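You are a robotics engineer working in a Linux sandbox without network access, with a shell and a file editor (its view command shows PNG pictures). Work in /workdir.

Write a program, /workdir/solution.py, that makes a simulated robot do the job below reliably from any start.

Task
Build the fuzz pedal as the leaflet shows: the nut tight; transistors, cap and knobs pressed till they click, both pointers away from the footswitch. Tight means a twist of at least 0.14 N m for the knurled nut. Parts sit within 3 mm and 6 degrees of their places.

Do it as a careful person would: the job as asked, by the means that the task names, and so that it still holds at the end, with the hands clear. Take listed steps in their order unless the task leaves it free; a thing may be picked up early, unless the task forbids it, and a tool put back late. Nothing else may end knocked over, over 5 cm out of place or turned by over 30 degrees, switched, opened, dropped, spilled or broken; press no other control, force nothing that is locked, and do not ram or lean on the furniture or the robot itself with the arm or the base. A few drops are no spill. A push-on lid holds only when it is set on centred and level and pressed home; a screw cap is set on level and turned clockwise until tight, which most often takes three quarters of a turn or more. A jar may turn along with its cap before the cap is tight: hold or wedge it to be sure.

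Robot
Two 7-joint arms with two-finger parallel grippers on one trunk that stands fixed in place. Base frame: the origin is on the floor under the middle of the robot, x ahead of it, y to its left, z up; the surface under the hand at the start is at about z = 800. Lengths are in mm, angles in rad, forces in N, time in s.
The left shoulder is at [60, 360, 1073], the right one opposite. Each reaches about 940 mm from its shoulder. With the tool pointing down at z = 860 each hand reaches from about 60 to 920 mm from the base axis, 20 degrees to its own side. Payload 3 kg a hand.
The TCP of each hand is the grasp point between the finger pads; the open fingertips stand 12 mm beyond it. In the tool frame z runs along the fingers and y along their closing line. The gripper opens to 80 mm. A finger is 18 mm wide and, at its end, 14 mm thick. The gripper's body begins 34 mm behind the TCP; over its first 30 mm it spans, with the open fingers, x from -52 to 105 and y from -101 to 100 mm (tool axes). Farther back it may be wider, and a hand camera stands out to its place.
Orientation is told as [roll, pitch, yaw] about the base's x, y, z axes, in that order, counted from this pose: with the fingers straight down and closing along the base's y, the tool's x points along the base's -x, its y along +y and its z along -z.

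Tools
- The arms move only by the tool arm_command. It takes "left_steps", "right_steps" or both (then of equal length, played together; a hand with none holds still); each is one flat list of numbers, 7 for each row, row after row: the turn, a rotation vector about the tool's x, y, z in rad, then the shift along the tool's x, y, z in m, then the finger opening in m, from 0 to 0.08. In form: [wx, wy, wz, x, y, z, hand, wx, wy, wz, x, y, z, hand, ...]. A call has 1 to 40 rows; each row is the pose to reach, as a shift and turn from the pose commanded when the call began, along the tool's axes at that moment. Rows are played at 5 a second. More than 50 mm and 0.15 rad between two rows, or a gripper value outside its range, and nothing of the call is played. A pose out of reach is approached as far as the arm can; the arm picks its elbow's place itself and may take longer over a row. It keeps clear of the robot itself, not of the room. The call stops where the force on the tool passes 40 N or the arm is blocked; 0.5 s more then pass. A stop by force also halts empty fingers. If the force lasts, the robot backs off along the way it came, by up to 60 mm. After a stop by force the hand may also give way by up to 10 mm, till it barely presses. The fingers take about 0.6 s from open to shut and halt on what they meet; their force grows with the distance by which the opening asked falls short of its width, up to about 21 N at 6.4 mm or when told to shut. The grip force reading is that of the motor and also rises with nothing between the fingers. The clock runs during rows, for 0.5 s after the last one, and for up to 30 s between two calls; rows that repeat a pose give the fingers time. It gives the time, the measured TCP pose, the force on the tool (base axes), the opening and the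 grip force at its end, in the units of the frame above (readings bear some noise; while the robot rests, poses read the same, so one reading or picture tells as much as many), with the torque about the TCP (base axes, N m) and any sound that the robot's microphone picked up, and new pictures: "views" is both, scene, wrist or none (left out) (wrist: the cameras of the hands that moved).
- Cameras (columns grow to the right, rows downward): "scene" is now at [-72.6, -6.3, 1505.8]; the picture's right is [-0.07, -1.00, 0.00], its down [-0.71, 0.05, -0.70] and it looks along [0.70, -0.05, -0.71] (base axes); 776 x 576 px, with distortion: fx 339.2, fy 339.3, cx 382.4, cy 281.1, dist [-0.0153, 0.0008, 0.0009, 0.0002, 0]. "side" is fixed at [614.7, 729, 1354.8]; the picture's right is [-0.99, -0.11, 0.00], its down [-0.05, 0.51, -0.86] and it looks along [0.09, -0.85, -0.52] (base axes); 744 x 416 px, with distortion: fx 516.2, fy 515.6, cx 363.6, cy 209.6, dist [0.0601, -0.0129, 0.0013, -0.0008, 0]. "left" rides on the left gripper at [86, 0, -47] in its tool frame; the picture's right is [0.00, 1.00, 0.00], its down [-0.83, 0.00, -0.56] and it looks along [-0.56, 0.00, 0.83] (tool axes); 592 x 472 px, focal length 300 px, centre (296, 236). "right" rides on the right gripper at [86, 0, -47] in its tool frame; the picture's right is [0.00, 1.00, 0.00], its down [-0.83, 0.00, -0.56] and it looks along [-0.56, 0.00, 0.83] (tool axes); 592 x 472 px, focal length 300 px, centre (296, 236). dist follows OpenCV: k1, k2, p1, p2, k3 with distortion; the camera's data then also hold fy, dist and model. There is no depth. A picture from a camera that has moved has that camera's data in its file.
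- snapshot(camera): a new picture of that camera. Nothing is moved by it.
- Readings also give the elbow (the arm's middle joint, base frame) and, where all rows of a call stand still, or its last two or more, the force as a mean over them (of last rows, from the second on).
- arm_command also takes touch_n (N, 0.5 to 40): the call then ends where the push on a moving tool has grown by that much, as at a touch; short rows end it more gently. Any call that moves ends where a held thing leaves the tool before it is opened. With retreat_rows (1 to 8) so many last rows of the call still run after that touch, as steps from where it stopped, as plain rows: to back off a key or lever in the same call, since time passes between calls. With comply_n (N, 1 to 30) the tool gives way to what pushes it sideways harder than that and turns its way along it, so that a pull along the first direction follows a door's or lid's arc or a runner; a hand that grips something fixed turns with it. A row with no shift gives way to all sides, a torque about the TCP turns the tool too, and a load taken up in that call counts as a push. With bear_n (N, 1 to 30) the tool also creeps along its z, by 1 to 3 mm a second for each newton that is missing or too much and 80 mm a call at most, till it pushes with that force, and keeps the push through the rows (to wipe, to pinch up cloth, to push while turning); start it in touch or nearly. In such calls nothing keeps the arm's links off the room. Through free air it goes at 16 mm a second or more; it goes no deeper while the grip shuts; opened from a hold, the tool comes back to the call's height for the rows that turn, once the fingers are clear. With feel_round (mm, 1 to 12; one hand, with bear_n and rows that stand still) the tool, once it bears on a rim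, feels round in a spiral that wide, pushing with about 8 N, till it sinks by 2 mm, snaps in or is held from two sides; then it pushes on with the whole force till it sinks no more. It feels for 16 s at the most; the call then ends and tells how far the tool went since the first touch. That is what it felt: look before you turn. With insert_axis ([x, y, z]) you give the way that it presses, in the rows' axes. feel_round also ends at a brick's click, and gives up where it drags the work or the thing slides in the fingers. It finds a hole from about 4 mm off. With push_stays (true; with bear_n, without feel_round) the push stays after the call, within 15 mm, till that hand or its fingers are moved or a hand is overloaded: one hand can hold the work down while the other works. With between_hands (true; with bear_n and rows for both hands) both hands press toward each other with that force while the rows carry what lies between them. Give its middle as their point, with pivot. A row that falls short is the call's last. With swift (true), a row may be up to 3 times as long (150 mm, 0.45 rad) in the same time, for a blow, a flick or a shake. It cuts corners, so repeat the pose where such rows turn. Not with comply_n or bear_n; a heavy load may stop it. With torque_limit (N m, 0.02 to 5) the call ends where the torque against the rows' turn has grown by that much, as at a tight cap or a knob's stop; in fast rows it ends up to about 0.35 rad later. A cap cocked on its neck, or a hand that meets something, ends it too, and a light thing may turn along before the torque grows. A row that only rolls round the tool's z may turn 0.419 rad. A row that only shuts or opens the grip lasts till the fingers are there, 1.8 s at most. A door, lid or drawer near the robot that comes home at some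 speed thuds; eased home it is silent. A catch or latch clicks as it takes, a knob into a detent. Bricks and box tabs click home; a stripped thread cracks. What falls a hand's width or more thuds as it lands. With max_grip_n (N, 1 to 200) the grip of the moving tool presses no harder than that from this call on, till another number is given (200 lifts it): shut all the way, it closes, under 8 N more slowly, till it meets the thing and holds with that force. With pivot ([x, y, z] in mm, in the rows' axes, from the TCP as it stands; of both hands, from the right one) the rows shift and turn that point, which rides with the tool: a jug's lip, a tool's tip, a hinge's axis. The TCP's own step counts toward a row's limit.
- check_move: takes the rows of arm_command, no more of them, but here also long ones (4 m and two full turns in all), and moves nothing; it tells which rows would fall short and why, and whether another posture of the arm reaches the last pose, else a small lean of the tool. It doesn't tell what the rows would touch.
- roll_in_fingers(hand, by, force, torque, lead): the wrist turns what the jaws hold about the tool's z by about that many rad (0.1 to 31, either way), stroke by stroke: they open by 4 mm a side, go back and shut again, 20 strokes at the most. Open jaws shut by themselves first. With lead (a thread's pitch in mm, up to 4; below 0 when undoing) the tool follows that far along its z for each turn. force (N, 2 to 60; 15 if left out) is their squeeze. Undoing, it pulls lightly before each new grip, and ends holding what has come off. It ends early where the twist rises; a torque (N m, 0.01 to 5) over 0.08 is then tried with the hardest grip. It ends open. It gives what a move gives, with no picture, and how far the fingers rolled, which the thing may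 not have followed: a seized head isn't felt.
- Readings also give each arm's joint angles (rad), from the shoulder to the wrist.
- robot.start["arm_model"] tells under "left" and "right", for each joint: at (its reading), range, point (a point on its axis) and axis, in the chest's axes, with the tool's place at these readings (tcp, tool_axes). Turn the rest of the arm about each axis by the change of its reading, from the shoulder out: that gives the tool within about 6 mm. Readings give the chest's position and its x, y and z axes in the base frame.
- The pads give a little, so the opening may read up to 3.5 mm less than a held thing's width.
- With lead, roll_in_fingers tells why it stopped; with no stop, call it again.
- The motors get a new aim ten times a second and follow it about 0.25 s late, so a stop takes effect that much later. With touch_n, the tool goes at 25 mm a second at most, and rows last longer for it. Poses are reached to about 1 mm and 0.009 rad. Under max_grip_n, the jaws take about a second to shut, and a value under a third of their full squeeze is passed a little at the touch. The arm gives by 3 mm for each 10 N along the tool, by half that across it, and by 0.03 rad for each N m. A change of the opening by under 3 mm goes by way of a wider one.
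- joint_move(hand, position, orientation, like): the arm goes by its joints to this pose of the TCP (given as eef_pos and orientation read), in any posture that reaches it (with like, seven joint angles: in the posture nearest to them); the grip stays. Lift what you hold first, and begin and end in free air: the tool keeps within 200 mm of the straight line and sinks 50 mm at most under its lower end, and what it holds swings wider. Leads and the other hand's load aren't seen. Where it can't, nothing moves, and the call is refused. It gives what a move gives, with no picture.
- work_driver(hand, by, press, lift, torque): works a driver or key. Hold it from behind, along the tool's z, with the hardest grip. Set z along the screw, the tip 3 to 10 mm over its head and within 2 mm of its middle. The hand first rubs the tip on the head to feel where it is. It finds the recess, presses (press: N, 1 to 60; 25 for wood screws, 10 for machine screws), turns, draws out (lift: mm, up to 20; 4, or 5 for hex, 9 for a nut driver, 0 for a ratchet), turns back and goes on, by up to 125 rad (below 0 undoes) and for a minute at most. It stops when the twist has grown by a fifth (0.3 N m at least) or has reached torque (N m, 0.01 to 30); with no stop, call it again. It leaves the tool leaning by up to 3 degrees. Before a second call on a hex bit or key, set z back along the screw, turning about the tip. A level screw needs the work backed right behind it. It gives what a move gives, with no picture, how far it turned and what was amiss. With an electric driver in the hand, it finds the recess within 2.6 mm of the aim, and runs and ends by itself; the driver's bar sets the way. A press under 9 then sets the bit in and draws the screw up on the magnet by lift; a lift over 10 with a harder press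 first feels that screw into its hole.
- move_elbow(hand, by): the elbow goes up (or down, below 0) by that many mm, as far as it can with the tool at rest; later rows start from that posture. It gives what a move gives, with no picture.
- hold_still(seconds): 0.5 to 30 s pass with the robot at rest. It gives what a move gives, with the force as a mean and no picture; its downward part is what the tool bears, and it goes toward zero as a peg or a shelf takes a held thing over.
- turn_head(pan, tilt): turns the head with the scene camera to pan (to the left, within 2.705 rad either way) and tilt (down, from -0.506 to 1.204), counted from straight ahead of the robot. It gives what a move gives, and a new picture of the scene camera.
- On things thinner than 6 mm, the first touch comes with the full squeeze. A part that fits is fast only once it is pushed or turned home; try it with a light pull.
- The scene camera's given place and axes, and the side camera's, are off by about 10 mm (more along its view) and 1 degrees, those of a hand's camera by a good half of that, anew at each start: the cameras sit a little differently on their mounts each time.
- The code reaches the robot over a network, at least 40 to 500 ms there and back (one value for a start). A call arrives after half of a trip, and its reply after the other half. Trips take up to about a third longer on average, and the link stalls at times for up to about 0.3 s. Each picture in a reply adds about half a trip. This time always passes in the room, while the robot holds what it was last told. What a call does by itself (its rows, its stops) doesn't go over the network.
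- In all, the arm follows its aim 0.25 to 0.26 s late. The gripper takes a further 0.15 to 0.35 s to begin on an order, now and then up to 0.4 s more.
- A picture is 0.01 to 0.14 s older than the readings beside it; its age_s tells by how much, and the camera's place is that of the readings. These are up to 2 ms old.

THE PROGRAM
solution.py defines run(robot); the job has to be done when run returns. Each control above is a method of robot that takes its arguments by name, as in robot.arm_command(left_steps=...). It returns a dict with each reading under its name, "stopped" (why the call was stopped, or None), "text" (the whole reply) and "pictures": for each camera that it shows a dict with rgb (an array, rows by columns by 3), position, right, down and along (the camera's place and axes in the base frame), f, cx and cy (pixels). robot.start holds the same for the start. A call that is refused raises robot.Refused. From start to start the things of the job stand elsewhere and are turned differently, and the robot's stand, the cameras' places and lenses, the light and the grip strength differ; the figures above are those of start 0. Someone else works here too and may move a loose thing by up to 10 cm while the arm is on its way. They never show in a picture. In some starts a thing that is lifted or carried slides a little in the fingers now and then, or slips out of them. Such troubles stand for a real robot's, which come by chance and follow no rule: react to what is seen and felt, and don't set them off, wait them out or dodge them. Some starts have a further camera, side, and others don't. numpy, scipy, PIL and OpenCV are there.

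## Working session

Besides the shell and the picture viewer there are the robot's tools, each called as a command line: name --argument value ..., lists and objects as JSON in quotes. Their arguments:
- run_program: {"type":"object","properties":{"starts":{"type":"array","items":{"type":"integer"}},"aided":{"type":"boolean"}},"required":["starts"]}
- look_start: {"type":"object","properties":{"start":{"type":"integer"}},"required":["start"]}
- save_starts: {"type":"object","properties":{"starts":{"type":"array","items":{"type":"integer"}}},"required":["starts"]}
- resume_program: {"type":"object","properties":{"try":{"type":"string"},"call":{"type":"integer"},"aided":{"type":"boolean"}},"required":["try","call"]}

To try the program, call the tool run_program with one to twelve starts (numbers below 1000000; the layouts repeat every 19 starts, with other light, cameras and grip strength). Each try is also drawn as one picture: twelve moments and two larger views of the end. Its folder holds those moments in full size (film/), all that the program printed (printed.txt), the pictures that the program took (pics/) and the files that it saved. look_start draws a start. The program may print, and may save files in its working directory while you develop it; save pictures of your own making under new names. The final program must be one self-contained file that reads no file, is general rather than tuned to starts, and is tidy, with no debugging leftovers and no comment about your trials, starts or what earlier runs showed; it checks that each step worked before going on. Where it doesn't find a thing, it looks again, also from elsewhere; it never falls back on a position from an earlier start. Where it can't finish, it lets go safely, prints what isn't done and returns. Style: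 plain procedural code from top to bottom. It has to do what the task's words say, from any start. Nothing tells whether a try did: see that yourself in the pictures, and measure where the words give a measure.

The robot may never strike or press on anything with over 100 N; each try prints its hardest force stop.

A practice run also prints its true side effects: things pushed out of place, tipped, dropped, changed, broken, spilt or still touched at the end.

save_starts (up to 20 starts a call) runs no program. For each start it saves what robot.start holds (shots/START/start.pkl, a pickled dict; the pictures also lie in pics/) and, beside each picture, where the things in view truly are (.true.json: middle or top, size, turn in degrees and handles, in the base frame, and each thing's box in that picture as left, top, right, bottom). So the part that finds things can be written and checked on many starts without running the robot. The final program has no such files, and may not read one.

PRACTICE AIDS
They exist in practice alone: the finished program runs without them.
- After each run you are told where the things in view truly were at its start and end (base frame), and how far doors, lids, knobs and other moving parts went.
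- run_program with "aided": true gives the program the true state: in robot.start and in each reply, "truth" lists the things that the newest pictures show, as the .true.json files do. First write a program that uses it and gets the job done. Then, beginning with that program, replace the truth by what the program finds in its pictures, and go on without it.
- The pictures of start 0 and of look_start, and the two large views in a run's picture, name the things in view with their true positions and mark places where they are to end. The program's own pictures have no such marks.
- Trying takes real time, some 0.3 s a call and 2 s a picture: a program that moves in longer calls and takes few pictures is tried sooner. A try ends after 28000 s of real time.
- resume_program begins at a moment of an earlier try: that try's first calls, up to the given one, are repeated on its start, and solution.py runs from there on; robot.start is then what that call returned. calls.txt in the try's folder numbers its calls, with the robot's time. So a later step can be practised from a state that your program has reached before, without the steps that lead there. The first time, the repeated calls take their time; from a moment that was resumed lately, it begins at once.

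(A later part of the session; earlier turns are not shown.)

View /workdir/dev/m.png

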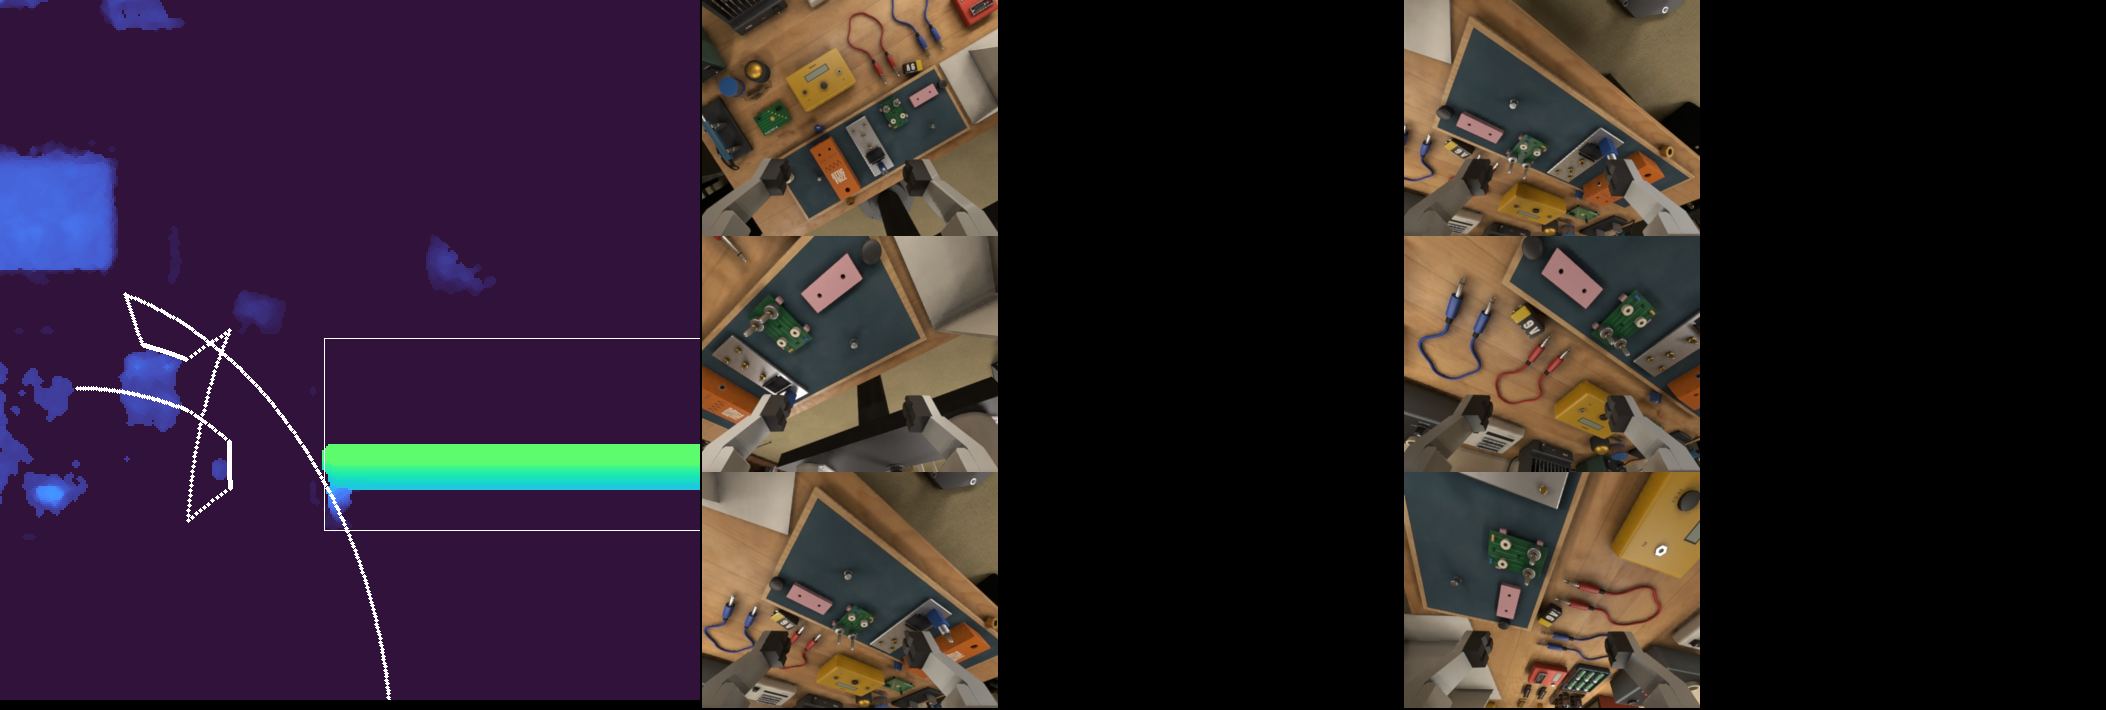

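```bash
cd /workdir; wc -l src/*; cat src/10_arm.py src/20_space.py
```

```text
   248 src/10_arm.py
   206 src/20_space.py
   175 src/30_survey.py
    99 src/40_models.py
   147 src/50_fit.py
   212 src/60_find.py
   206 src/65_track.py
   168 src/70_grasp.py
   313 src/80_handle.py
   158 src/90_main.py
  1932 total
"""Builds the fuzz pedal of the leaflet. Lengths are in mm, poses are 4 x 4 matrices in the base frame."""
import itertools

import cv2
import numpy as np
from scipy import ndimage
from scipy.optimize import least_squares
from scipy.spatial import ConvexHull
from scipy.spatial.transform import Rotation

HANDS = ('left', 'right')
SIDE = {'left': 1.0, 'right': -1.0}
UP = np.array([0.0, 0.0, 1.0])
TABLE_Z = 800.0
MAT_Z = 812.0

state = {}


# ---------------------------------------------------------------- geometry

def unit(v):
    return v / np.maximum(np.linalg.norm(v, axis=-1, keepdims=True), 1e-9)


def pose_of(position=(0, 0, 0), turn=(0, 0, 0)):
    """Pose from a position and a rotation vector; either may be a list of them."""
    position, turn = np.broadcast_arrays(np.asarray(position, float), np.asarray(turn, float))
    pose = np.tile(np.eye(4), position.shape[:-1] + (1, 1))
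    pose[..., :3, :3] = Rotation.from_rotvec(turn.reshape(-1, 3).copy()).as_matrix().reshape(position.shape + (3,))
    pose[..., :3, 3] = position
    return pose


def spin(angle):
    return pose_of(turn=np.multiply.outer(angle, UP))


def pitch(angle):
    return pose_of(turn=np.multiply.outer(angle, [0.0, 1.0, 0.0]))


def raised(pose, height):
    return pose_of(np.multiply.outer(height, UP)) @ pose


def inverse(pose):
    return np.linalg.inv(pose)


def apply(pose, points):
    return np.asarray(points, float) @ np.swapaxes(pose[..., :3, :3], -1, -2) + pose[..., None, :3, 3]


def turn_of(pose):
    return Rotation.from_matrix(pose[..., :3, :3]).as_rotvec()


def heading(vector):
    return np.arctan2(vector[..., 1], vector[..., 0])


def angle_between(a, b):
    return np.arccos(np.clip(np.sum(unit(a) * unit(b), -1), -1, 1))


def twist(a, b, axis):
    """The angle from a to b about an axis that is square to both."""
    return np.arctan2(np.sum(np.cross(a, b) * axis, -1), np.sum(a * b, -1))


def wrapped(angle):
    return (angle + np.pi) % (2 * np.pi) - np.pi


def box_points(xs, ys, zs, step):
    """Points on the faces of a box."""
    axes = [np.linspace(a, b, int(np.ceil(abs(b - a) / step)) + 1) for a, b in (xs, ys, zs)]
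    points = np.stack(np.meshgrid(*axes), -1).reshape(-1, 3)
    return points[((points == points.min(0)) | (points == points.max(0))).any(1)]


def ring_points(radius, z, count):
    angles = np.arange(count) * 2 * np.pi / count
    return np.c_[radius * np.cos(angles), radius * np.sin(angles), np.full(count, z)]


# ---------------------------------------------------------------- the arms

DOWN = pitch(np.pi)
CAMERA_TILT = 0.5973
CAMERA_MOUNT = pose_of((86, 0, -47)) @ pitch(-CAMERA_TILT) @ spin(np.pi / 2)
UPPER_ARM, LOWER_ARM, WRIST_OFFSET, HAND_LENGTH = 326.6, 392.8, 88.0, 207.0
ELBOW_OFFSETS = (0.2554, 0.2116)
MIDDLE_ROLL = -0.785
TIP = 12.5
FELL_SHORT = 'fell short'


def take_reading(reply):
    """Keeps the readings, counts the clicks, and follows what the hands hold."""
    state['reading'].update(reply)
    state['clicks'] += sum(text.count('snap') for text in reply['text'].split('\n') if text.startswith('heard:'))
    for line in reply['text'].split('\n'): line.startswith('heard:') and log('  ', line)  #DBG
    for hand, (name, load) in list(state['held'].items()):
        state['parts'][name] = tool_pose(hand) @ load
        if width(hand) < 1.2 or 'left the tool' in (reply.get('stopped') or ''):
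            log('  DROP', name, middle_of(name).round(), round(width(hand), 1))  #DBG
            del state['held'][hand]
            lose(name)
    return reply


def lose(name):
    state['last seen'][name] = middle_of(name)
    del state['parts'][name]


def tool_pose(hand):
    reading = state['reading']
    turn = Rotation.from_euler('xyz', reading[hand + '_orientation']).as_rotvec()
    return pose_of(reading[hand + '_eef_pos'], turn) @ DOWN


def joints(hand):
    return np.array(state['reading'][hand + '_joint angles'], float)


def width(hand):
    return state['reading'][hand + '_gripper_width']


def other_hand(hand):
    return HANDS[hand == 'left']


def forward(hand, angles):
    """Tool poses, joint axes and joint points for rows of joint angles."""
    arm = state['arms'][hand]
    moved = np.tile(state['chest'], (len(angles), 1, 1))
    axes, points = [], []
    for i in range(7):
        axis, point = unit(np.array(arm['axis'][i])), np.array(arm['point'][i])
        axes.append(moved[:, :3, :3] @ axis)
        points.append(apply(moved, [point])[:, 0])
        turned = pose_of(point, np.outer(angles[:, i] - arm['at'][i], axis))
        moved = moved @ turned @ pose_of(-point)
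    tool = pose_of(arm['tcp'], Rotation.from_matrix(np.transpose(arm['tool_axes'])).as_rotvec())
    return moved @ tool, np.stack(axes, 1), np.stack(points, 1)


def shoulder(hand):
    return apply(state['chest'], state['arms'][hand]['point'])[1]


def solve_joints(hand, poses):
    """Joint angles for tool poses with the elbow up, and by how much each is out of reach (mm, or rad / 100)."""
    along = poses[:, :3, 2]
    forearm = flange = poses[:, :3, 3] - HAND_LENGTH * along - shoulder(hand)
    for _ in range(12):
        pivot = unit(np.cross(forearm, along))
        wrist = flange - WRIST_OFFSET * np.cross(along, pivot)
        reach = np.linalg.norm(wrist, axis=1)
        bend = np.arccos(np.clip((reach ** 2 - UPPER_ARM ** 2 - LOWER_ARM ** 2) / (2 * UPPER_ARM * LOWER_ARM), -1, 1))
        lean = angle_between(wrist, UP) - np.arctan2(LOWER_ARM * np.sin(bend), UPPER_ARM + LOWER_ARM * np.cos(bend))
        level = unit(wrist * [1, 1, 0])
        slope = (lean + bend + ELBOW_OFFSETS[1])[:, None]
        forearm = level * np.sin(slope) + UP * np.cos(slope)
    swing, turn, last = SIDE[hand] * np.array([-heading(wrist), twist(np.cross(UP, level), pivot, -forearm),
                                               twist(np.cross(along, pivot), -poses[:, :3, 0], -along)])
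    angles = np.c_[swing, lean - ELBOW_OFFSETS[0], 0 * lean, bend + sum(ELBOW_OFFSETS), turn,
                   angle_between(forearm, along), MIDDLE_ROLL + wrapped(last - MIDDLE_ROLL)]
    low, high = np.transpose(state['arms'][hand]['range'])
    beyond = np.c_[low + 0.15 - angles, angles + 0.15 - high, 0.25 + 0.2 * np.abs(turn) - angles[:, 5]].max(1)
    return angles, np.maximum(100 * beyond, reach + 1.5 - UPPER_ARM - LOWER_ARM)


def line(start, goal, step=45.0, turn_step=0.13):
    """Poses along the straight line from start (left out) to goal."""
    shift, turn = goal[:3, 3] - start[:3, 3], turn_of(goal @ inverse(start))
    count = int(max(1, np.ceil(np.linalg.norm(shift) / step), np.ceil(np.linalg.norm(turn) / turn_step)))
    share = np.arange(1, count + 1)[:, None] / count
    return list(pose_of(start[:3, 3] + share * shift, share * turn) @ pose_of(turn=turn_of(start)))


def follow(robot, hand, poses, opening=None, **options):
    """Plays the poses as rows. Returns why the arm stopped early, or None."""
    if opening is not None:
        state['opening'][hand] = float(np.clip(opening, 0, 80))
    origin = tool_pose(hand)
    for first in range(0, len(poses), 40):
        batch = np.array(poses[first:first + 40])
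        steps = inverse(origin) @ batch
        rows = np.c_[turn_of(steps), steps[:, :3, 3] / 1000, np.full(len(steps), state['opening'][hand] / 1000)]
        reply = take_reading(robot.arm_command(**{hand + '_steps': rows.ravel().tolist()}, **options))
        if 'limit' in (reply['stopped'] or '') or 'block' in (reply['stopped'] or ''): log('  HARD', hand, reply['stopped'][8:150], tool_pose(hand)[:3, 3].round(), reply[hand + '_ft_force'], width(hand))  #DBG
        origin = batch[-1]
        if reply['stopped'] or miss(hand, origin) > 25:
            return reply['stopped'] or FELL_SHORT
    return None


def move(robot, hand, goal, step=45.0, opening=None, **options):
    return follow(robot, hand, line(tool_pose(hand), goal, step), opening, **options)


def sweep(robot, hand, path, opening=None, step=45.0):
    """Follows a path of close poses in as few rows as will do, and dwells for one row at its end."""
    rows = [tool_pose(hand)]
    for pose, after in zip(path[:-1], path[1:]):
        if len(line(rows[-1], after, step)) > 1:
            rows += line(rows[-1], pose, step)
    return follow(robot, hand, rows[1:] + line(rows[-1], path[-1], step) + [path[-1]], opening)


def set_opening(robot, hand, opening, **options):
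    follow(robot, hand, [tool_pose(hand)], opening, **options)


def miss(hand, goal):
    """How far the tool is from a pose, with a turn counted at 50 mm from the TCP."""
    offset = inverse(goal) @ tool_pose(hand)
    return np.linalg.norm(offset[:3, 3]) + 50 * np.linalg.norm(turn_of(offset))


def approach(robot, hand, goal, gaps, step, force, way=-UP, point=(0, 0, 0)):
    """Comes up to a pose along one way, halting at these gaps to average out the arm's play at one point of the tool.

    The last stretch is gone in short steps. Returns why it stopped early, or None."""
    stopped = move(robot, hand, pose_of(-gaps[0] * way) @ goal, 4, touch_n=max(force, 4))
    for count, gap in enumerate(gaps[1:], 2):
        error = apply(goal, [point])[0] - apply(tool_pose(hand), [point])[0]
        shift = (error @ way - gap) * way + (error - (error @ way) * way) / count
        options = {'step': step, 'touch_n': force} if count == len(gaps) else {'step': 4, 'touch_n': max(force, 4)}
        stopped = stopped or move(robot, hand, pose_of(shift) @ tool_pose(hand), **options)
    return stopped


def start_state(robot):
    start = robot.start
    chest = pose_of(start['chest position'], Rotation.from_matrix(np.transpose(start['chest axes'])).as_rotvec())
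    state.clear()
    state.update(arms=start['arm_model'], chest=chest, reading={}, clicks=0, random=np.random.default_rng(0),
                 parts={}, held={}, fitted=['base'], fastened=[], askew=set(), doubts=[], misses=[],
                 clutter=np.zeros(MAP_SIZE, np.float32), tint={hand: MAT_TINT for hand in HANDS},
                 opening={hand: 80.0 for hand in HANDS}, correction={hand: np.eye(4) for hand in HANDS})
    state['last seen'] = {}
    take_reading(start)


# ---------------------------------------------------------------- free space

MAP_CORNER = np.array([250.0, -750.0])
MAP_SIZE = (900, 1500)
HIGH_Z = 1080.0
TALL_Z = 875.0
CARRYING_Z = 885.0
PARKED = {hand: pose_of((340, 440 * SIDE[hand], 1150)) @ DOWN for hand in HANDS}
FINGER_POINTS = np.vstack([box_points((-9, 9), (1, 14.5), (-4.5, TIP), 4.5)] + [
    box_points((-10.5, 10.5), (7, outer), (z, z), 5.5) for outer, z in ((17, -8), (20, -14), (23, -21), (26, -28))])
BODY_POINTS = np.vstack([
    box_points((-18, 18), (-104, 104), (-34, -34), 9), box_points((-19, 19), (-104, 104), (-60, -47), 13),
    box_points((-23, 23), (-104, 104), (-110, -75), 23), box_points((-52, -27), (-18, 18), (-81, -44), 9),
    box_points((75, 110), (-14, 14), (-82, -48), 10), box_points((30, 75), (-14, 14), (-100, -80), 15),
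    box_points((-25, 25), (45, 95), (-160, -115), 25)] + [ring_points(48, z, 16) for z in (-110, -140, -170, -200)])
SWAYS = pose_of(turn=[(0, 0, 0), (0.3, 0, 0), (-0.3, 0, 0), (0, 0, 0.7), (0, 0, -0.7)])
FOREARM = ((0, 0), (0, 70), (0.15, 65), (0.3, 50), (0.45, 25), (0.6, 0), (0.8, 0))
BALL_POINTS = np.vstack([ring_points(1, 0, 16), ring_points(0.8, -0.6, 12), ring_points(0.4, -0.92, 6)])


def disc(radius):
    return cv2.getStructuringElement(cv2.MORPH_ELLIPSE, (2 * radius + 1, 2 * radius + 1))


def cells(points):
    return tuple(np.clip((points[..., k] - (MAP_CORNER[k] - 0.5)).astype(np.int32), 0, MAP_SIZE[k] - 1) for k in (0, 1))


def set_heights(heights):
    """Keeps three maps of what stands on the bench: a tight one, one with a margin, and one with more margin round tall things."""
    heights = heights.astype(np.float32)
    wide = cv2.dilate(heights, disc(9)) + 3
    state['heights'] = [cv2.dilate(heights, disc(2)), wide, np.maximum(wide, cv2.dilate(wide * (wide > TALL_Z + 40), disc(11)))]


def room_under(points, maps):
    """The least free height under each set of points, by each of these maps."""
    rows, columns = cells(points)
    index = rows * MAP_SIZE[1] + columns
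    return np.array([(points[..., 2] - state['heights'][k].take(index)).min(-1) for k in maps])


def finger_points(opening):
    finger = FINGER_POINTS + np.multiply.outer(opening, [[0, 0.5, 0]])
    return np.concatenate([finger, finger * [1, -1, 1]], -2)


def hand_room(poses, margin=1):
    """Free height under the gripper at any opening; below zero it would touch."""
    return room_under(apply(poses, np.vstack([BODY_POINTS, *finger_points([0, 40, 80])])), [margin])[0]


def arm_room(hand, angles, margin=1):
    """Free height under the wrist and forearm for rows of joint angles."""
    _, axes, points = forward(hand, angles)
    wrist, elbow = points[:, 5], points[:, 3]
    middles = np.stack([points[:, 6], (wrist + points[:, 6]) / 2]
                       + [wrist + share * (elbow - wrist) + bulge * axes[:, 5] for share, bulge in FOREARM], 1)
    return room_under((middles[:, :, None] + 60 * BALL_POINTS).reshape(len(angles), -1, 3), [margin])[0]


def load_room(hand, poses):
    """Free height under what the hand holds."""
    if hand not in state['held']:
        return np.full(len(poses), np.inf)
    name, load = state['held'][hand]
    return room_under(apply(poses @ load, shape_of(name)['edges'][::4, 0]), [1])[0]


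def usable(hand, poses):
    """Whether the arm reaches each pose with ease and with room to spare."""
    angles, beyond = solve_joints(hand, poses)
    return (beyond < -3) & (arm_room(hand, angles, 2) > 0) & (hand_room(poses, 2) > 12)


def raise_elbow(robot, hand):
    """Brings the arm back to the posture with the elbow up, on which all checks of its room rest."""
    postures = np.array([joints(hand), solve_joints(hand, tool_pose(hand)[None])[0][0]])
    elbow, wanted = forward(hand, postures)[2][:, 3]
    if np.linalg.norm(wanted - elbow) > 60 and wanted[2] > elbow[2] + 5:
        before = tool_pose(hand), joints(hand), state['reading']['time_s']  #DBG
        take_reading(robot.move_elbow(hand=hand, by=float(wanted[2] - elbow[2] + 20)))
        log('   elbow', hand, (wanted - elbow).round(), (wanted - forward(hand, joints(hand)[None])[2][0, 3]).round(), round(miss(hand, before[0]), 1), round(state['reading']['time_s'] - before[2], 1), before[1][:3], joints(hand)[:3])  #DBG


def rise(hand, pose, level):
    """Poses from this one up to the level, drawn toward the shoulder as far as the arm's length requires."""
    poses = raised(pose, np.linspace(0, max(level - pose[2, 3], 0), 24))
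    angles, beyond = solve_joints(hand, poses)
    pulls = 1.2 * np.maximum(beyond - max(beyond[0], -3), 0) * (angles[:, 3] < sum(ELBOW_OFFSETS) + 0.25)
    return pose_of(np.outer(pulls, unit((shoulder(hand) - pose[:3, 3]) * [1, 1, 0]))) @ poses


def route(hand, goal):
    """The lowest way to the goal that has room, as three paths: up, across by the joints, and down.

    Where the direct way has no room, the arm swings round before it stretches, or after it has folded."""
    here = tool_pose(hand)
    lowest = max(min(here[2, 3], goal[2, 3]), CARRYING_Z * (miss(hand, goal) > 70))
    levels = np.arange(lowest, max(lowest, here[2, 3], goal[2, 3], HIGH_Z + 110) + 1, 20.0)
    routes = []
    for level, (swing, stretch) in itertools.product(levels, ((0.5, 0.5), (1, 0), (0, 1))):
        up, down = rise(hand, here, level), rise(hand, goal, level)[::-1]
        (first, last), beyond = solve_joints(hand, np.array([up[-1], down[0]]))
        first[6] = joints(hand)[6] + wrapped(first[6] - joints(hand)[6])
        middle = first + (last - first) * np.r_[swing, [stretch] * 5, 0.5]
        between = np.vstack([np.linspace(a, b, int(np.abs(b - a).sum() / 0.04) + 2) for a, b in ((first, middle), (middle, last))])
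        across = forward(hand, between)[0]
        arm = arm_room(hand, np.vstack([solve_joints(hand, up[::4])[0], between, solve_joints(hand, down[3::4])[0]]))
        margin = np.clip(min(arm[0], arm[-1]) - 3, 0, 25)
        lacks = np.r_[15 - hand_room(across), 15 - load_room(hand, across), margin - arm, 30 * (beyond - 12)]
        routes.append((np.linalg.norm(np.maximum(lacks, 0)), up, [*across[1:-1], down[0]], down))
        if routes[-1][0] == 0:
            break
    if min(way[0] for way in routes) > 0: log('  ROUTE', hand, round(min(way[0] for way in routes)), here[:3, 3].round(), goal[:3, 3].round())  #DBG
    return min(routes, key=lambda way: way[0])[1:]


def travel(robot, hand, goal, opening=None):
    """Goes over everything in the way to the goal. Tells whether the hand got there with all it held."""
    other, holding = other_hand(hand), hand in state['held']
    if goal is not PARKED[hand] and other not in state['held'] and miss(other, PARKED[other]) > 40:
        travel(robot, other, PARKED[other])
    for _ in range(2):
        up, across, down = route(hand, goal)
        stopped = (miss(hand, up[-1]) > 1 and sweep(robot, hand, up)) or sweep(robot, hand, across, opening)
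        if not stopped or stopped == FELL_SHORT:
            raise_elbow(robot, hand)
        if not stopped and miss(hand, goal) > 3:
            stopped = sweep(robot, hand, down, step=30)
        if stopped: log('  travel', hand, stopped, round(miss(hand, goal), 1), goal[:3, 3].round(), tool_pose(hand)[:3, 3].round(), joints(hand).round(2), solve_joints(hand, goal[None])[0][0].round(2))  #DBG
        if stopped != FELL_SHORT:
            break
    if not stopped and miss(hand, goal) > 3:
        move(robot, hand, goal)
    if not stopped and miss(hand, goal) > 3: log('  travel', hand, stopped, round(miss(hand, goal), 1), goal[:3, 3].round(), tool_pose(hand)[:3, 3].round(), joints(hand).round(2), solve_joints(hand, goal[None])[0][0].round(2))  #DBG
    return miss(hand, goal) < 4 and holding == (hand in state['held'])


def viewing_pose(target, distance, yaw, slant):
    """Tool poses whose camera looks at the target along the heading yaw, slant away from straight down."""
    aim = pose_of(target) @ spin(yaw) @ pitch(-np.asarray(slant)) @ DOWN @ spin(np.pi / 2)
    return aim @ pose_of(np.multiply.outer(distance, -UP)) @ inverse(CAMERA_MOUNT)


def photo(robot, hand):
    picture = take_reading(robot.snapshot(camera=hand))['pictures'][hand]
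    axes = Rotation.from_matrix(np.c_[picture['right'], picture['down'], picture['along']])
    lens = np.array([[picture['f'], 0, picture['cx'] - 0.5], [0, picture['f'], picture['cy'] - 0.5], [0, 0, 1]])
    fingers = [tool_pose(each) @ spin(turn) @ pose_of((0, width(each) / 2, 0)) for each in HANDS for turn in (0, np.pi)]
    return {'rgb': np.ascontiguousarray(picture['rgb']), 'hand': hand, 'lens': lens, 'opening': width(hand),
            'given': pose_of(picture['position'], axes.as_rotvec()), 'fingers': fingers}


def stereo_pair(robot, hand, middles, distances):
    """Two pictures taken side by side, from the first of these viewpoints that the arm can use."""
    poses = np.array([middles @ pose_of(np.outer(np.minimum(distances, 240) * share, (0, 1, 0))) for share in (-0.11, 0.11)])
    for first in range(0, len(middles), 60):
        good = usable(hand, poses[:, first:first + 60].reshape(-1, 4, 4)).reshape(2, -1).all(0)
        if good.any():
            chosen = first + np.argmax(good)
            pair = [dict(photo(robot, hand), nearest=0.55 * min(distances[chosen], 245))
                    for pose in poses[:, chosen] if travel(robot, hand, pose, 80)]
            return [pair] if len(pair) == 2 else []
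    return []


def overview(robot):
    """Stereo pairs of the bench from above all that may stand on it."""
    set_heights(np.full(MAP_SIZE, HIGH_Z - 12))
    for hand in HANDS:
        here = tool_pose(hand)
        move(robot, hand, raised(here, max(HIGH_Z + 50 - here[2, 3], 1)))
    yaws, slants = np.array(list(itertools.product((0, -0.3, 0.3, -0.6, 0.6, -1, 1), (0, 0.15, 0.3)))).T
    pairs = []
    for hand in HANDS:
        for y, yaw, slant in ((260, 0.7, 0.55), (40, -1.0, 0.3), (120, -2.6, 0.05)):
            distances = (HIGH_Z + 130 - MAT_Z) / np.cos(slant + slants)
            middles = viewing_pose((700, SIDE[hand] * y, MAT_Z), distances, SIDE[hand] * yaw + yaws, slant + slants)
            pairs += stereo_pair(robot, hand, middles, distances)
    return pairs


def look(robot, target, distance, name=None):
    """Two stereo pairs of a point from different sides, with as little as possible in the line of sight."""
    yaws, slants, distances, sway = np.array(list(itertools.product(
        np.arange(20) * np.pi / 10, (0.15, 0.4, 0.62, 0.85), distance * np.array([1, 1.2, 1.5, 2]), range(len(SWAYS))))).T
    middles = viewing_pose(target, distances, yaws, slants) @ CAMERA_MOUNT @ SWAYS[sway.astype(int)] @ inverse(CAMERA_MOUNT)
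    rays = unit((middles @ CAMERA_MOUNT)[:, :3, 3] - target)
    sight = target + ring_points(6, 0, 4)[:, None] + rays[:, None, None] * np.arange(4.0, distance, 4)[:, None]
    update_heights(without=name)
    hidden = (sight[..., 2] < state['heights'][0][cells(sight)]).any(2).mean(1)
    update_heights()
    cost = 2 * hidden + 2 * distances / distance + np.abs(slants - 0.55) + 0.25 * (sway > 0)
    pairs = []
    for hand in sorted(HANDS, key=lambda hand: -SIDE[hand] * target[1]):
        for _ in range(2 - len(pairs)):
            order = np.argsort(cost + 0.08 * np.linalg.norm(turn_of(middles @ inverse(tool_pose(hand))), axis=1))
            taken = stereo_pair(robot, hand, middles[order], distances[order])
            for first, second in taken:
                used = (first['given'][:3, 3] + second['given'][:3, 3]) / 2 - target
                cost = cost + 2 * np.maximum(0.9 - angle_between(rays, used), 0)
            pairs += taken
    return pairs
```

```bash
cd /workdir; cat src/0*.py 2>/dev/null; cat src/30_survey.py
```

```text
# ---------------------------------------------------------------- cameras and the bench

def camera(view):
    return view['given'] @ state['correction'][view['hand']]


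def project(view, points):
    local = apply(inverse(camera(view)), points)
    return (local / np.maximum(local[..., 2:], 1.0) @ view['lens'].T)[..., :2]


def open_pixels(view):
    """Mask of the pixels that the hand's own fingers leave free."""
    mask = np.full(view['rgb'].shape[:2], 255, np.uint8)
    half = view['opening'] / 2
    boxes = (((-9, 9), (half, half + 15), (-5.5, TIP)), ((-11, 11), (half + 6, half + 28), (-45, -4.5)))
    for box, mirror in itertools.product(boxes, (1, -1)):
        corners = apply(view['given'] @ inverse(CAMERA_MOUNT), box_points(*box, 99) * [1, mirror, 1])
        cv2.fillConvexPoly(mask, cv2.convexHull(project(view, corners).round().astype(np.int32)), 0)
    return cv2.erode(mask, disc(2), borderValue=0)


def flatten(view, image, plane, size, step):
    """The image as it lies on a plane: rows run along the plane's x, columns along its y."""
    local = inverse(camera(view)) @ plane
    warp = view['lens'] @ np.c_[local[:3, 1] * step, local[:3, 0] * step, local[:3, 3]]
    return cv2.warpPerspective(image, warp, size[::-1], flags=cv2.WARP_INVERSE_MAP | cv2.INTER_LINEAR)


def calibrate(views):
    """Finds how each camera sits on its mount, from features that several pictures share."""
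    plane, step = pose_of((450, -480, MAT_Z)), 0.9
    sift = cv2.SIFT_create(nfeatures=900, contrastThreshold=0.02)
    for view in views:
        if 'features' not in view:
            grey = flatten(view, cv2.cvtColor(view['rgb'], cv2.COLOR_RGB2GRAY), plane, (680, 1070), step)
            mask = cv2.erode(flatten(view, open_pixels(view), plane, (680, 1070), step), disc(8))
            spots, words = sift.detectAndCompute(grey, mask)
            places = apply(plane, np.reshape([(s.pt[1] - 0.25, s.pt[0] - 0.25, 0) for s in spots], (-1, 3)) * step)
            view['features'] = places, unit(apply(inverse(camera(view)), places)), words
    matches = []
    for (i, first), (j, second) in itertools.combinations(enumerate(views), 2):
        (places, rays, words), (places2, rays2, words2) = first['features'], second['features']
        if min(len(places), len(places2)) > 10:
            matches += [(i, j, *rays[a.queryIdx], *rays2[a.trainIdx]) for a, b in cv2.BFMatcher().knnMatch(words, words2, k=2)
                        if a.distance < 0.7 * b.distance and np.linalg.norm(places[a.queryIdx] - places2[a.trainIdx]) < 60]
    matches = np.reshape(matches, (-1, 8))
    i, j = matches[:, :2].astype(int).T
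    given = np.array([view['given'] for view in views])
    which = [HANDS.index(view['hand']) for view in views]

    def corrections(x):
        return pose_of(x.reshape(2, 6)[:, :3], x.reshape(2, 6)[:, 3:] / 500)

    def residuals(x):
        cameras = given @ corrections(x)[which]
        a = (cameras[i, :3, :3] @ matches[:, 2:5, None])[..., 0]
        b = (cameras[j, :3, :3] @ matches[:, 5:8, None])[..., 0]
        base = cameras[j, :3, 3] - cameras[i, :3, 3]
        scale = np.sqrt(np.sum(np.cross(base, a) ** 2 + np.cross(base, b) ** 2, 1)) + 1e-6
        return np.r_[300 * np.sum(np.cross(a, b) * base, 1) / scale, 0.03 * x]

    x = np.zeros(12)
    for spread in (4, 1, 0.3):
        x = least_squares(residuals, x, loss='cauchy', f_scale=spread, max_nfev=15).x
    state['correction'] = dict(zip(HANDS, corrections(x)))


def depth_points(pair):
    """Points on the surfaces that both pictures of a stereo pair show."""
    first, second = (camera(view) for view in pair)
    across = second[:3, 3] - first[:3, 3]
    baseline = np.linalg.norm(across)
    down = unit(np.cross(first[:3, 2], across))
    axes = pose_of(first[:3, 3], Rotation.from_matrix(np.c_[across / baseline, down, np.cross(across / baseline, down)]).as_rotvec())
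    lens, (rows, columns), reach = pair[0]['lens'], pair[0]['rgb'].shape[:2], 128
    images, masks = [], []
    for view in pair:
        warp = view['lens'] @ camera(view)[:3, :3].T @ axes[:3, :3] @ inverse(lens) @ [[1, 0, -reach], [0, 1, 0], [0, 0, 1]]
        flags = cv2.WARP_INVERSE_MAP | cv2.INTER_LINEAR
        image = np.log(cv2.GaussianBlur(view['rgb'].astype(np.float32), (0, 0), 0.7) + 12)
        image = np.clip((image - 2.5) * 82, 0, 255).astype(np.uint8)
        images.append(cv2.warpPerspective(image, warp, (columns + reach, rows), flags=flags))
        masks.append(cv2.warpPerspective(cv2.erode(open_pixels(view), disc(5)), warp, (columns + reach, rows), flags=flags) > 250)
    matcher = cv2.StereoSGBM_create(0, reach, 5, P1=600, P2=4000, disp12MaxDiff=1, uniquenessRatio=12, speckleWindowSize=120,
                                    speckleRange=1, mode=cv2.STEREO_SGBM_MODE_HH)
    shift = matcher.compute(*images) / 16
    v, u = np.nonzero((shift > 4) & masks[0])
    seen = masks[1][v, np.maximum(u - shift[v, u].astype(int), 0)]
    v, u = v[seen], u[seen]
    rays = np.c_[u - reach, v, np.ones(len(u))] @ inverse(lens).T
    return apply(axes, rays * (lens[0, 0] * baseline / shift[v, u])[:, None])


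def sensed_layer(pair):
    """Height map of one stereo pair in cells of 2 mm, a little low where it is unsure; 0 where it shows nothing."""
    if 'layer' not in pair[0]:
        points, eye = depth_points(pair), camera(pair[0])[:3, 3]
        distance = np.linalg.norm(points - eye, axis=1)
        layer = np.zeros(np.floor_divide(MAP_SIZE, 2), np.float32)
        lowered = np.where(distance > pair[0]['nearest'], points[:, 2] - (distance / 190) ** 2, 0)
        np.maximum.at(layer, tuple(index // 2 for index in cells(points)), lowered)
        pair[0]['layer'] = cv2.morphologyEx(layer, cv2.MORPH_CLOSE, disc(1))
    return pair[0]['layer']


def modelled_heights(names):
    heights = np.full(MAP_SIZE, TABLE_Z, np.float32)
    for name in names:
        model, pose = shape_of(name), state['parts'][name]
        rows, columns = cells(apply(pose, model['corners']))
        index = np.mgrid[rows.min():rows.max() + 1, columns.min():columns.max() + 1].reshape(2, -1)
        starts = np.c_[index.T + MAP_CORNER, np.full(index.shape[1], TABLE_Z + 200)]
        tops = TABLE_Z + 200 * (1 - first_hit(model, pose, starts, starts - 200 * UP))
        heights[tuple(index)] = np.maximum(heights[tuple(index)], tops)
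    return heights


def update_heights(without=None):
    """Renews the map from the clutter and the known parts that no hand holds."""
    names = set(state['parts']) - {without} - {name for name, _ in state['held'].values()}
    state['support'] = modelled_heights(names)
    set_heights(np.maximum(state['support'], state['clutter']))


def bare_ground(views, places):
    """Which places on the ground show the colour of the bare mat or bench in at least two pictures."""
    votes = np.zeros(places.shape[:2])
    for view in views:
        pixels = project(view, places)
        near = (sample(open_pixels(view), pixels)[..., 0] > 250) & (np.linalg.norm(places - camera(view)[:3, 3], axis=2) < 380)
        colours = sample(view['rgb'], pixels)[near]
        wood, teal = (likeness(colours, view['hand'], colour) for colour in ('wood', 'teal'))
        votes[near] += wood + teal * (places[near, 2] > TABLE_Z) > 0.6
    return votes >= 2


def complete_tall_things(heights):
    """Tall things beside the mat show only in part: they are taken to go on outward, and to rise and fall behind like a tent."""
    middle = cells(middle_of('mat'))[1] // 2
    slope = 4.0 * np.arange(len(heights))[:, None]
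    for side in (heights[:, middle + 131:], heights[:, middle - 131::-1]):
        side[:] = np.maximum(side, np.maximum.accumulate(np.where(side > TALL_Z, side, 0), 1))
        rising = np.maximum.accumulate(np.where(side > TALL_Z + 65, side - slope, -np.inf), 0) + slope
        side[:] = np.maximum(side, np.minimum(np.minimum(rising, 3 * HIGH_Z - 2 * rising), HIGH_Z - 10))


def note_clutter(pairs, around=None):
    """Maps what the stereo pairs show besides the known parts, everywhere or around one point.

    A height counts where two pairs agree or one shows a broad patch, unless the bare ground is seen there."""
    ranked = np.sort([sensed_layer(pair) for pair in pairs], 0)
    broad = cv2.morphologyEx(ranked[-1], cv2.MORPH_OPEN, disc(5))
    heights = cv2.medianBlur(np.maximum(ranked[-2], np.where(broad > TALL_Z, broad, 0)), 3)
    heights[[0, -1]] = heights[:, [0, -1]] = 0
    closed = cv2.morphologyEx(heights, cv2.MORPH_CLOSE, disc(12))
    heights = np.where((closed > TALL_Z) & (heights == 0), closed, heights)
    if around is None:
        complete_tall_things(heights)
    places = np.dstack([2 * np.moveaxis(np.indices(heights.shape), 0, 2) + MAP_CORNER + 0.5, heights])
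    places[..., 2] = ground_under(places)
    known = state['clutter'][::2, ::2]
    renewed = (heights > 0) & ((known < TALL_Z) | (heights > known))
    if around is not None:
        renewed &= np.linalg.norm(places[..., :2] - around[:2], axis=2) < 60
    heights = np.where(renewed, heights, known)
    low = heights < np.where(places[..., 2] > TABLE_Z, TALL_Z, TABLE_Z + 25)
    modelled = cv2.dilate(modelled_heights(set(state['parts']) - {'mat'}), disc(4))[::2, ::2]
    heights[(low & bare_ground(sum(pairs, []), places)) | (heights < places[..., 2] + 3.5)] = 0
    heights[(modelled > TABLE_Z) & (heights < TALL_Z + 10)] = 0
    heights = np.where(low, cv2.morphologyEx(heights, cv2.MORPH_OPEN, disc(1)), heights)
    state['clutter'] = np.kron(heights, np.ones((2, 2), np.float32))
    update_heights()
```

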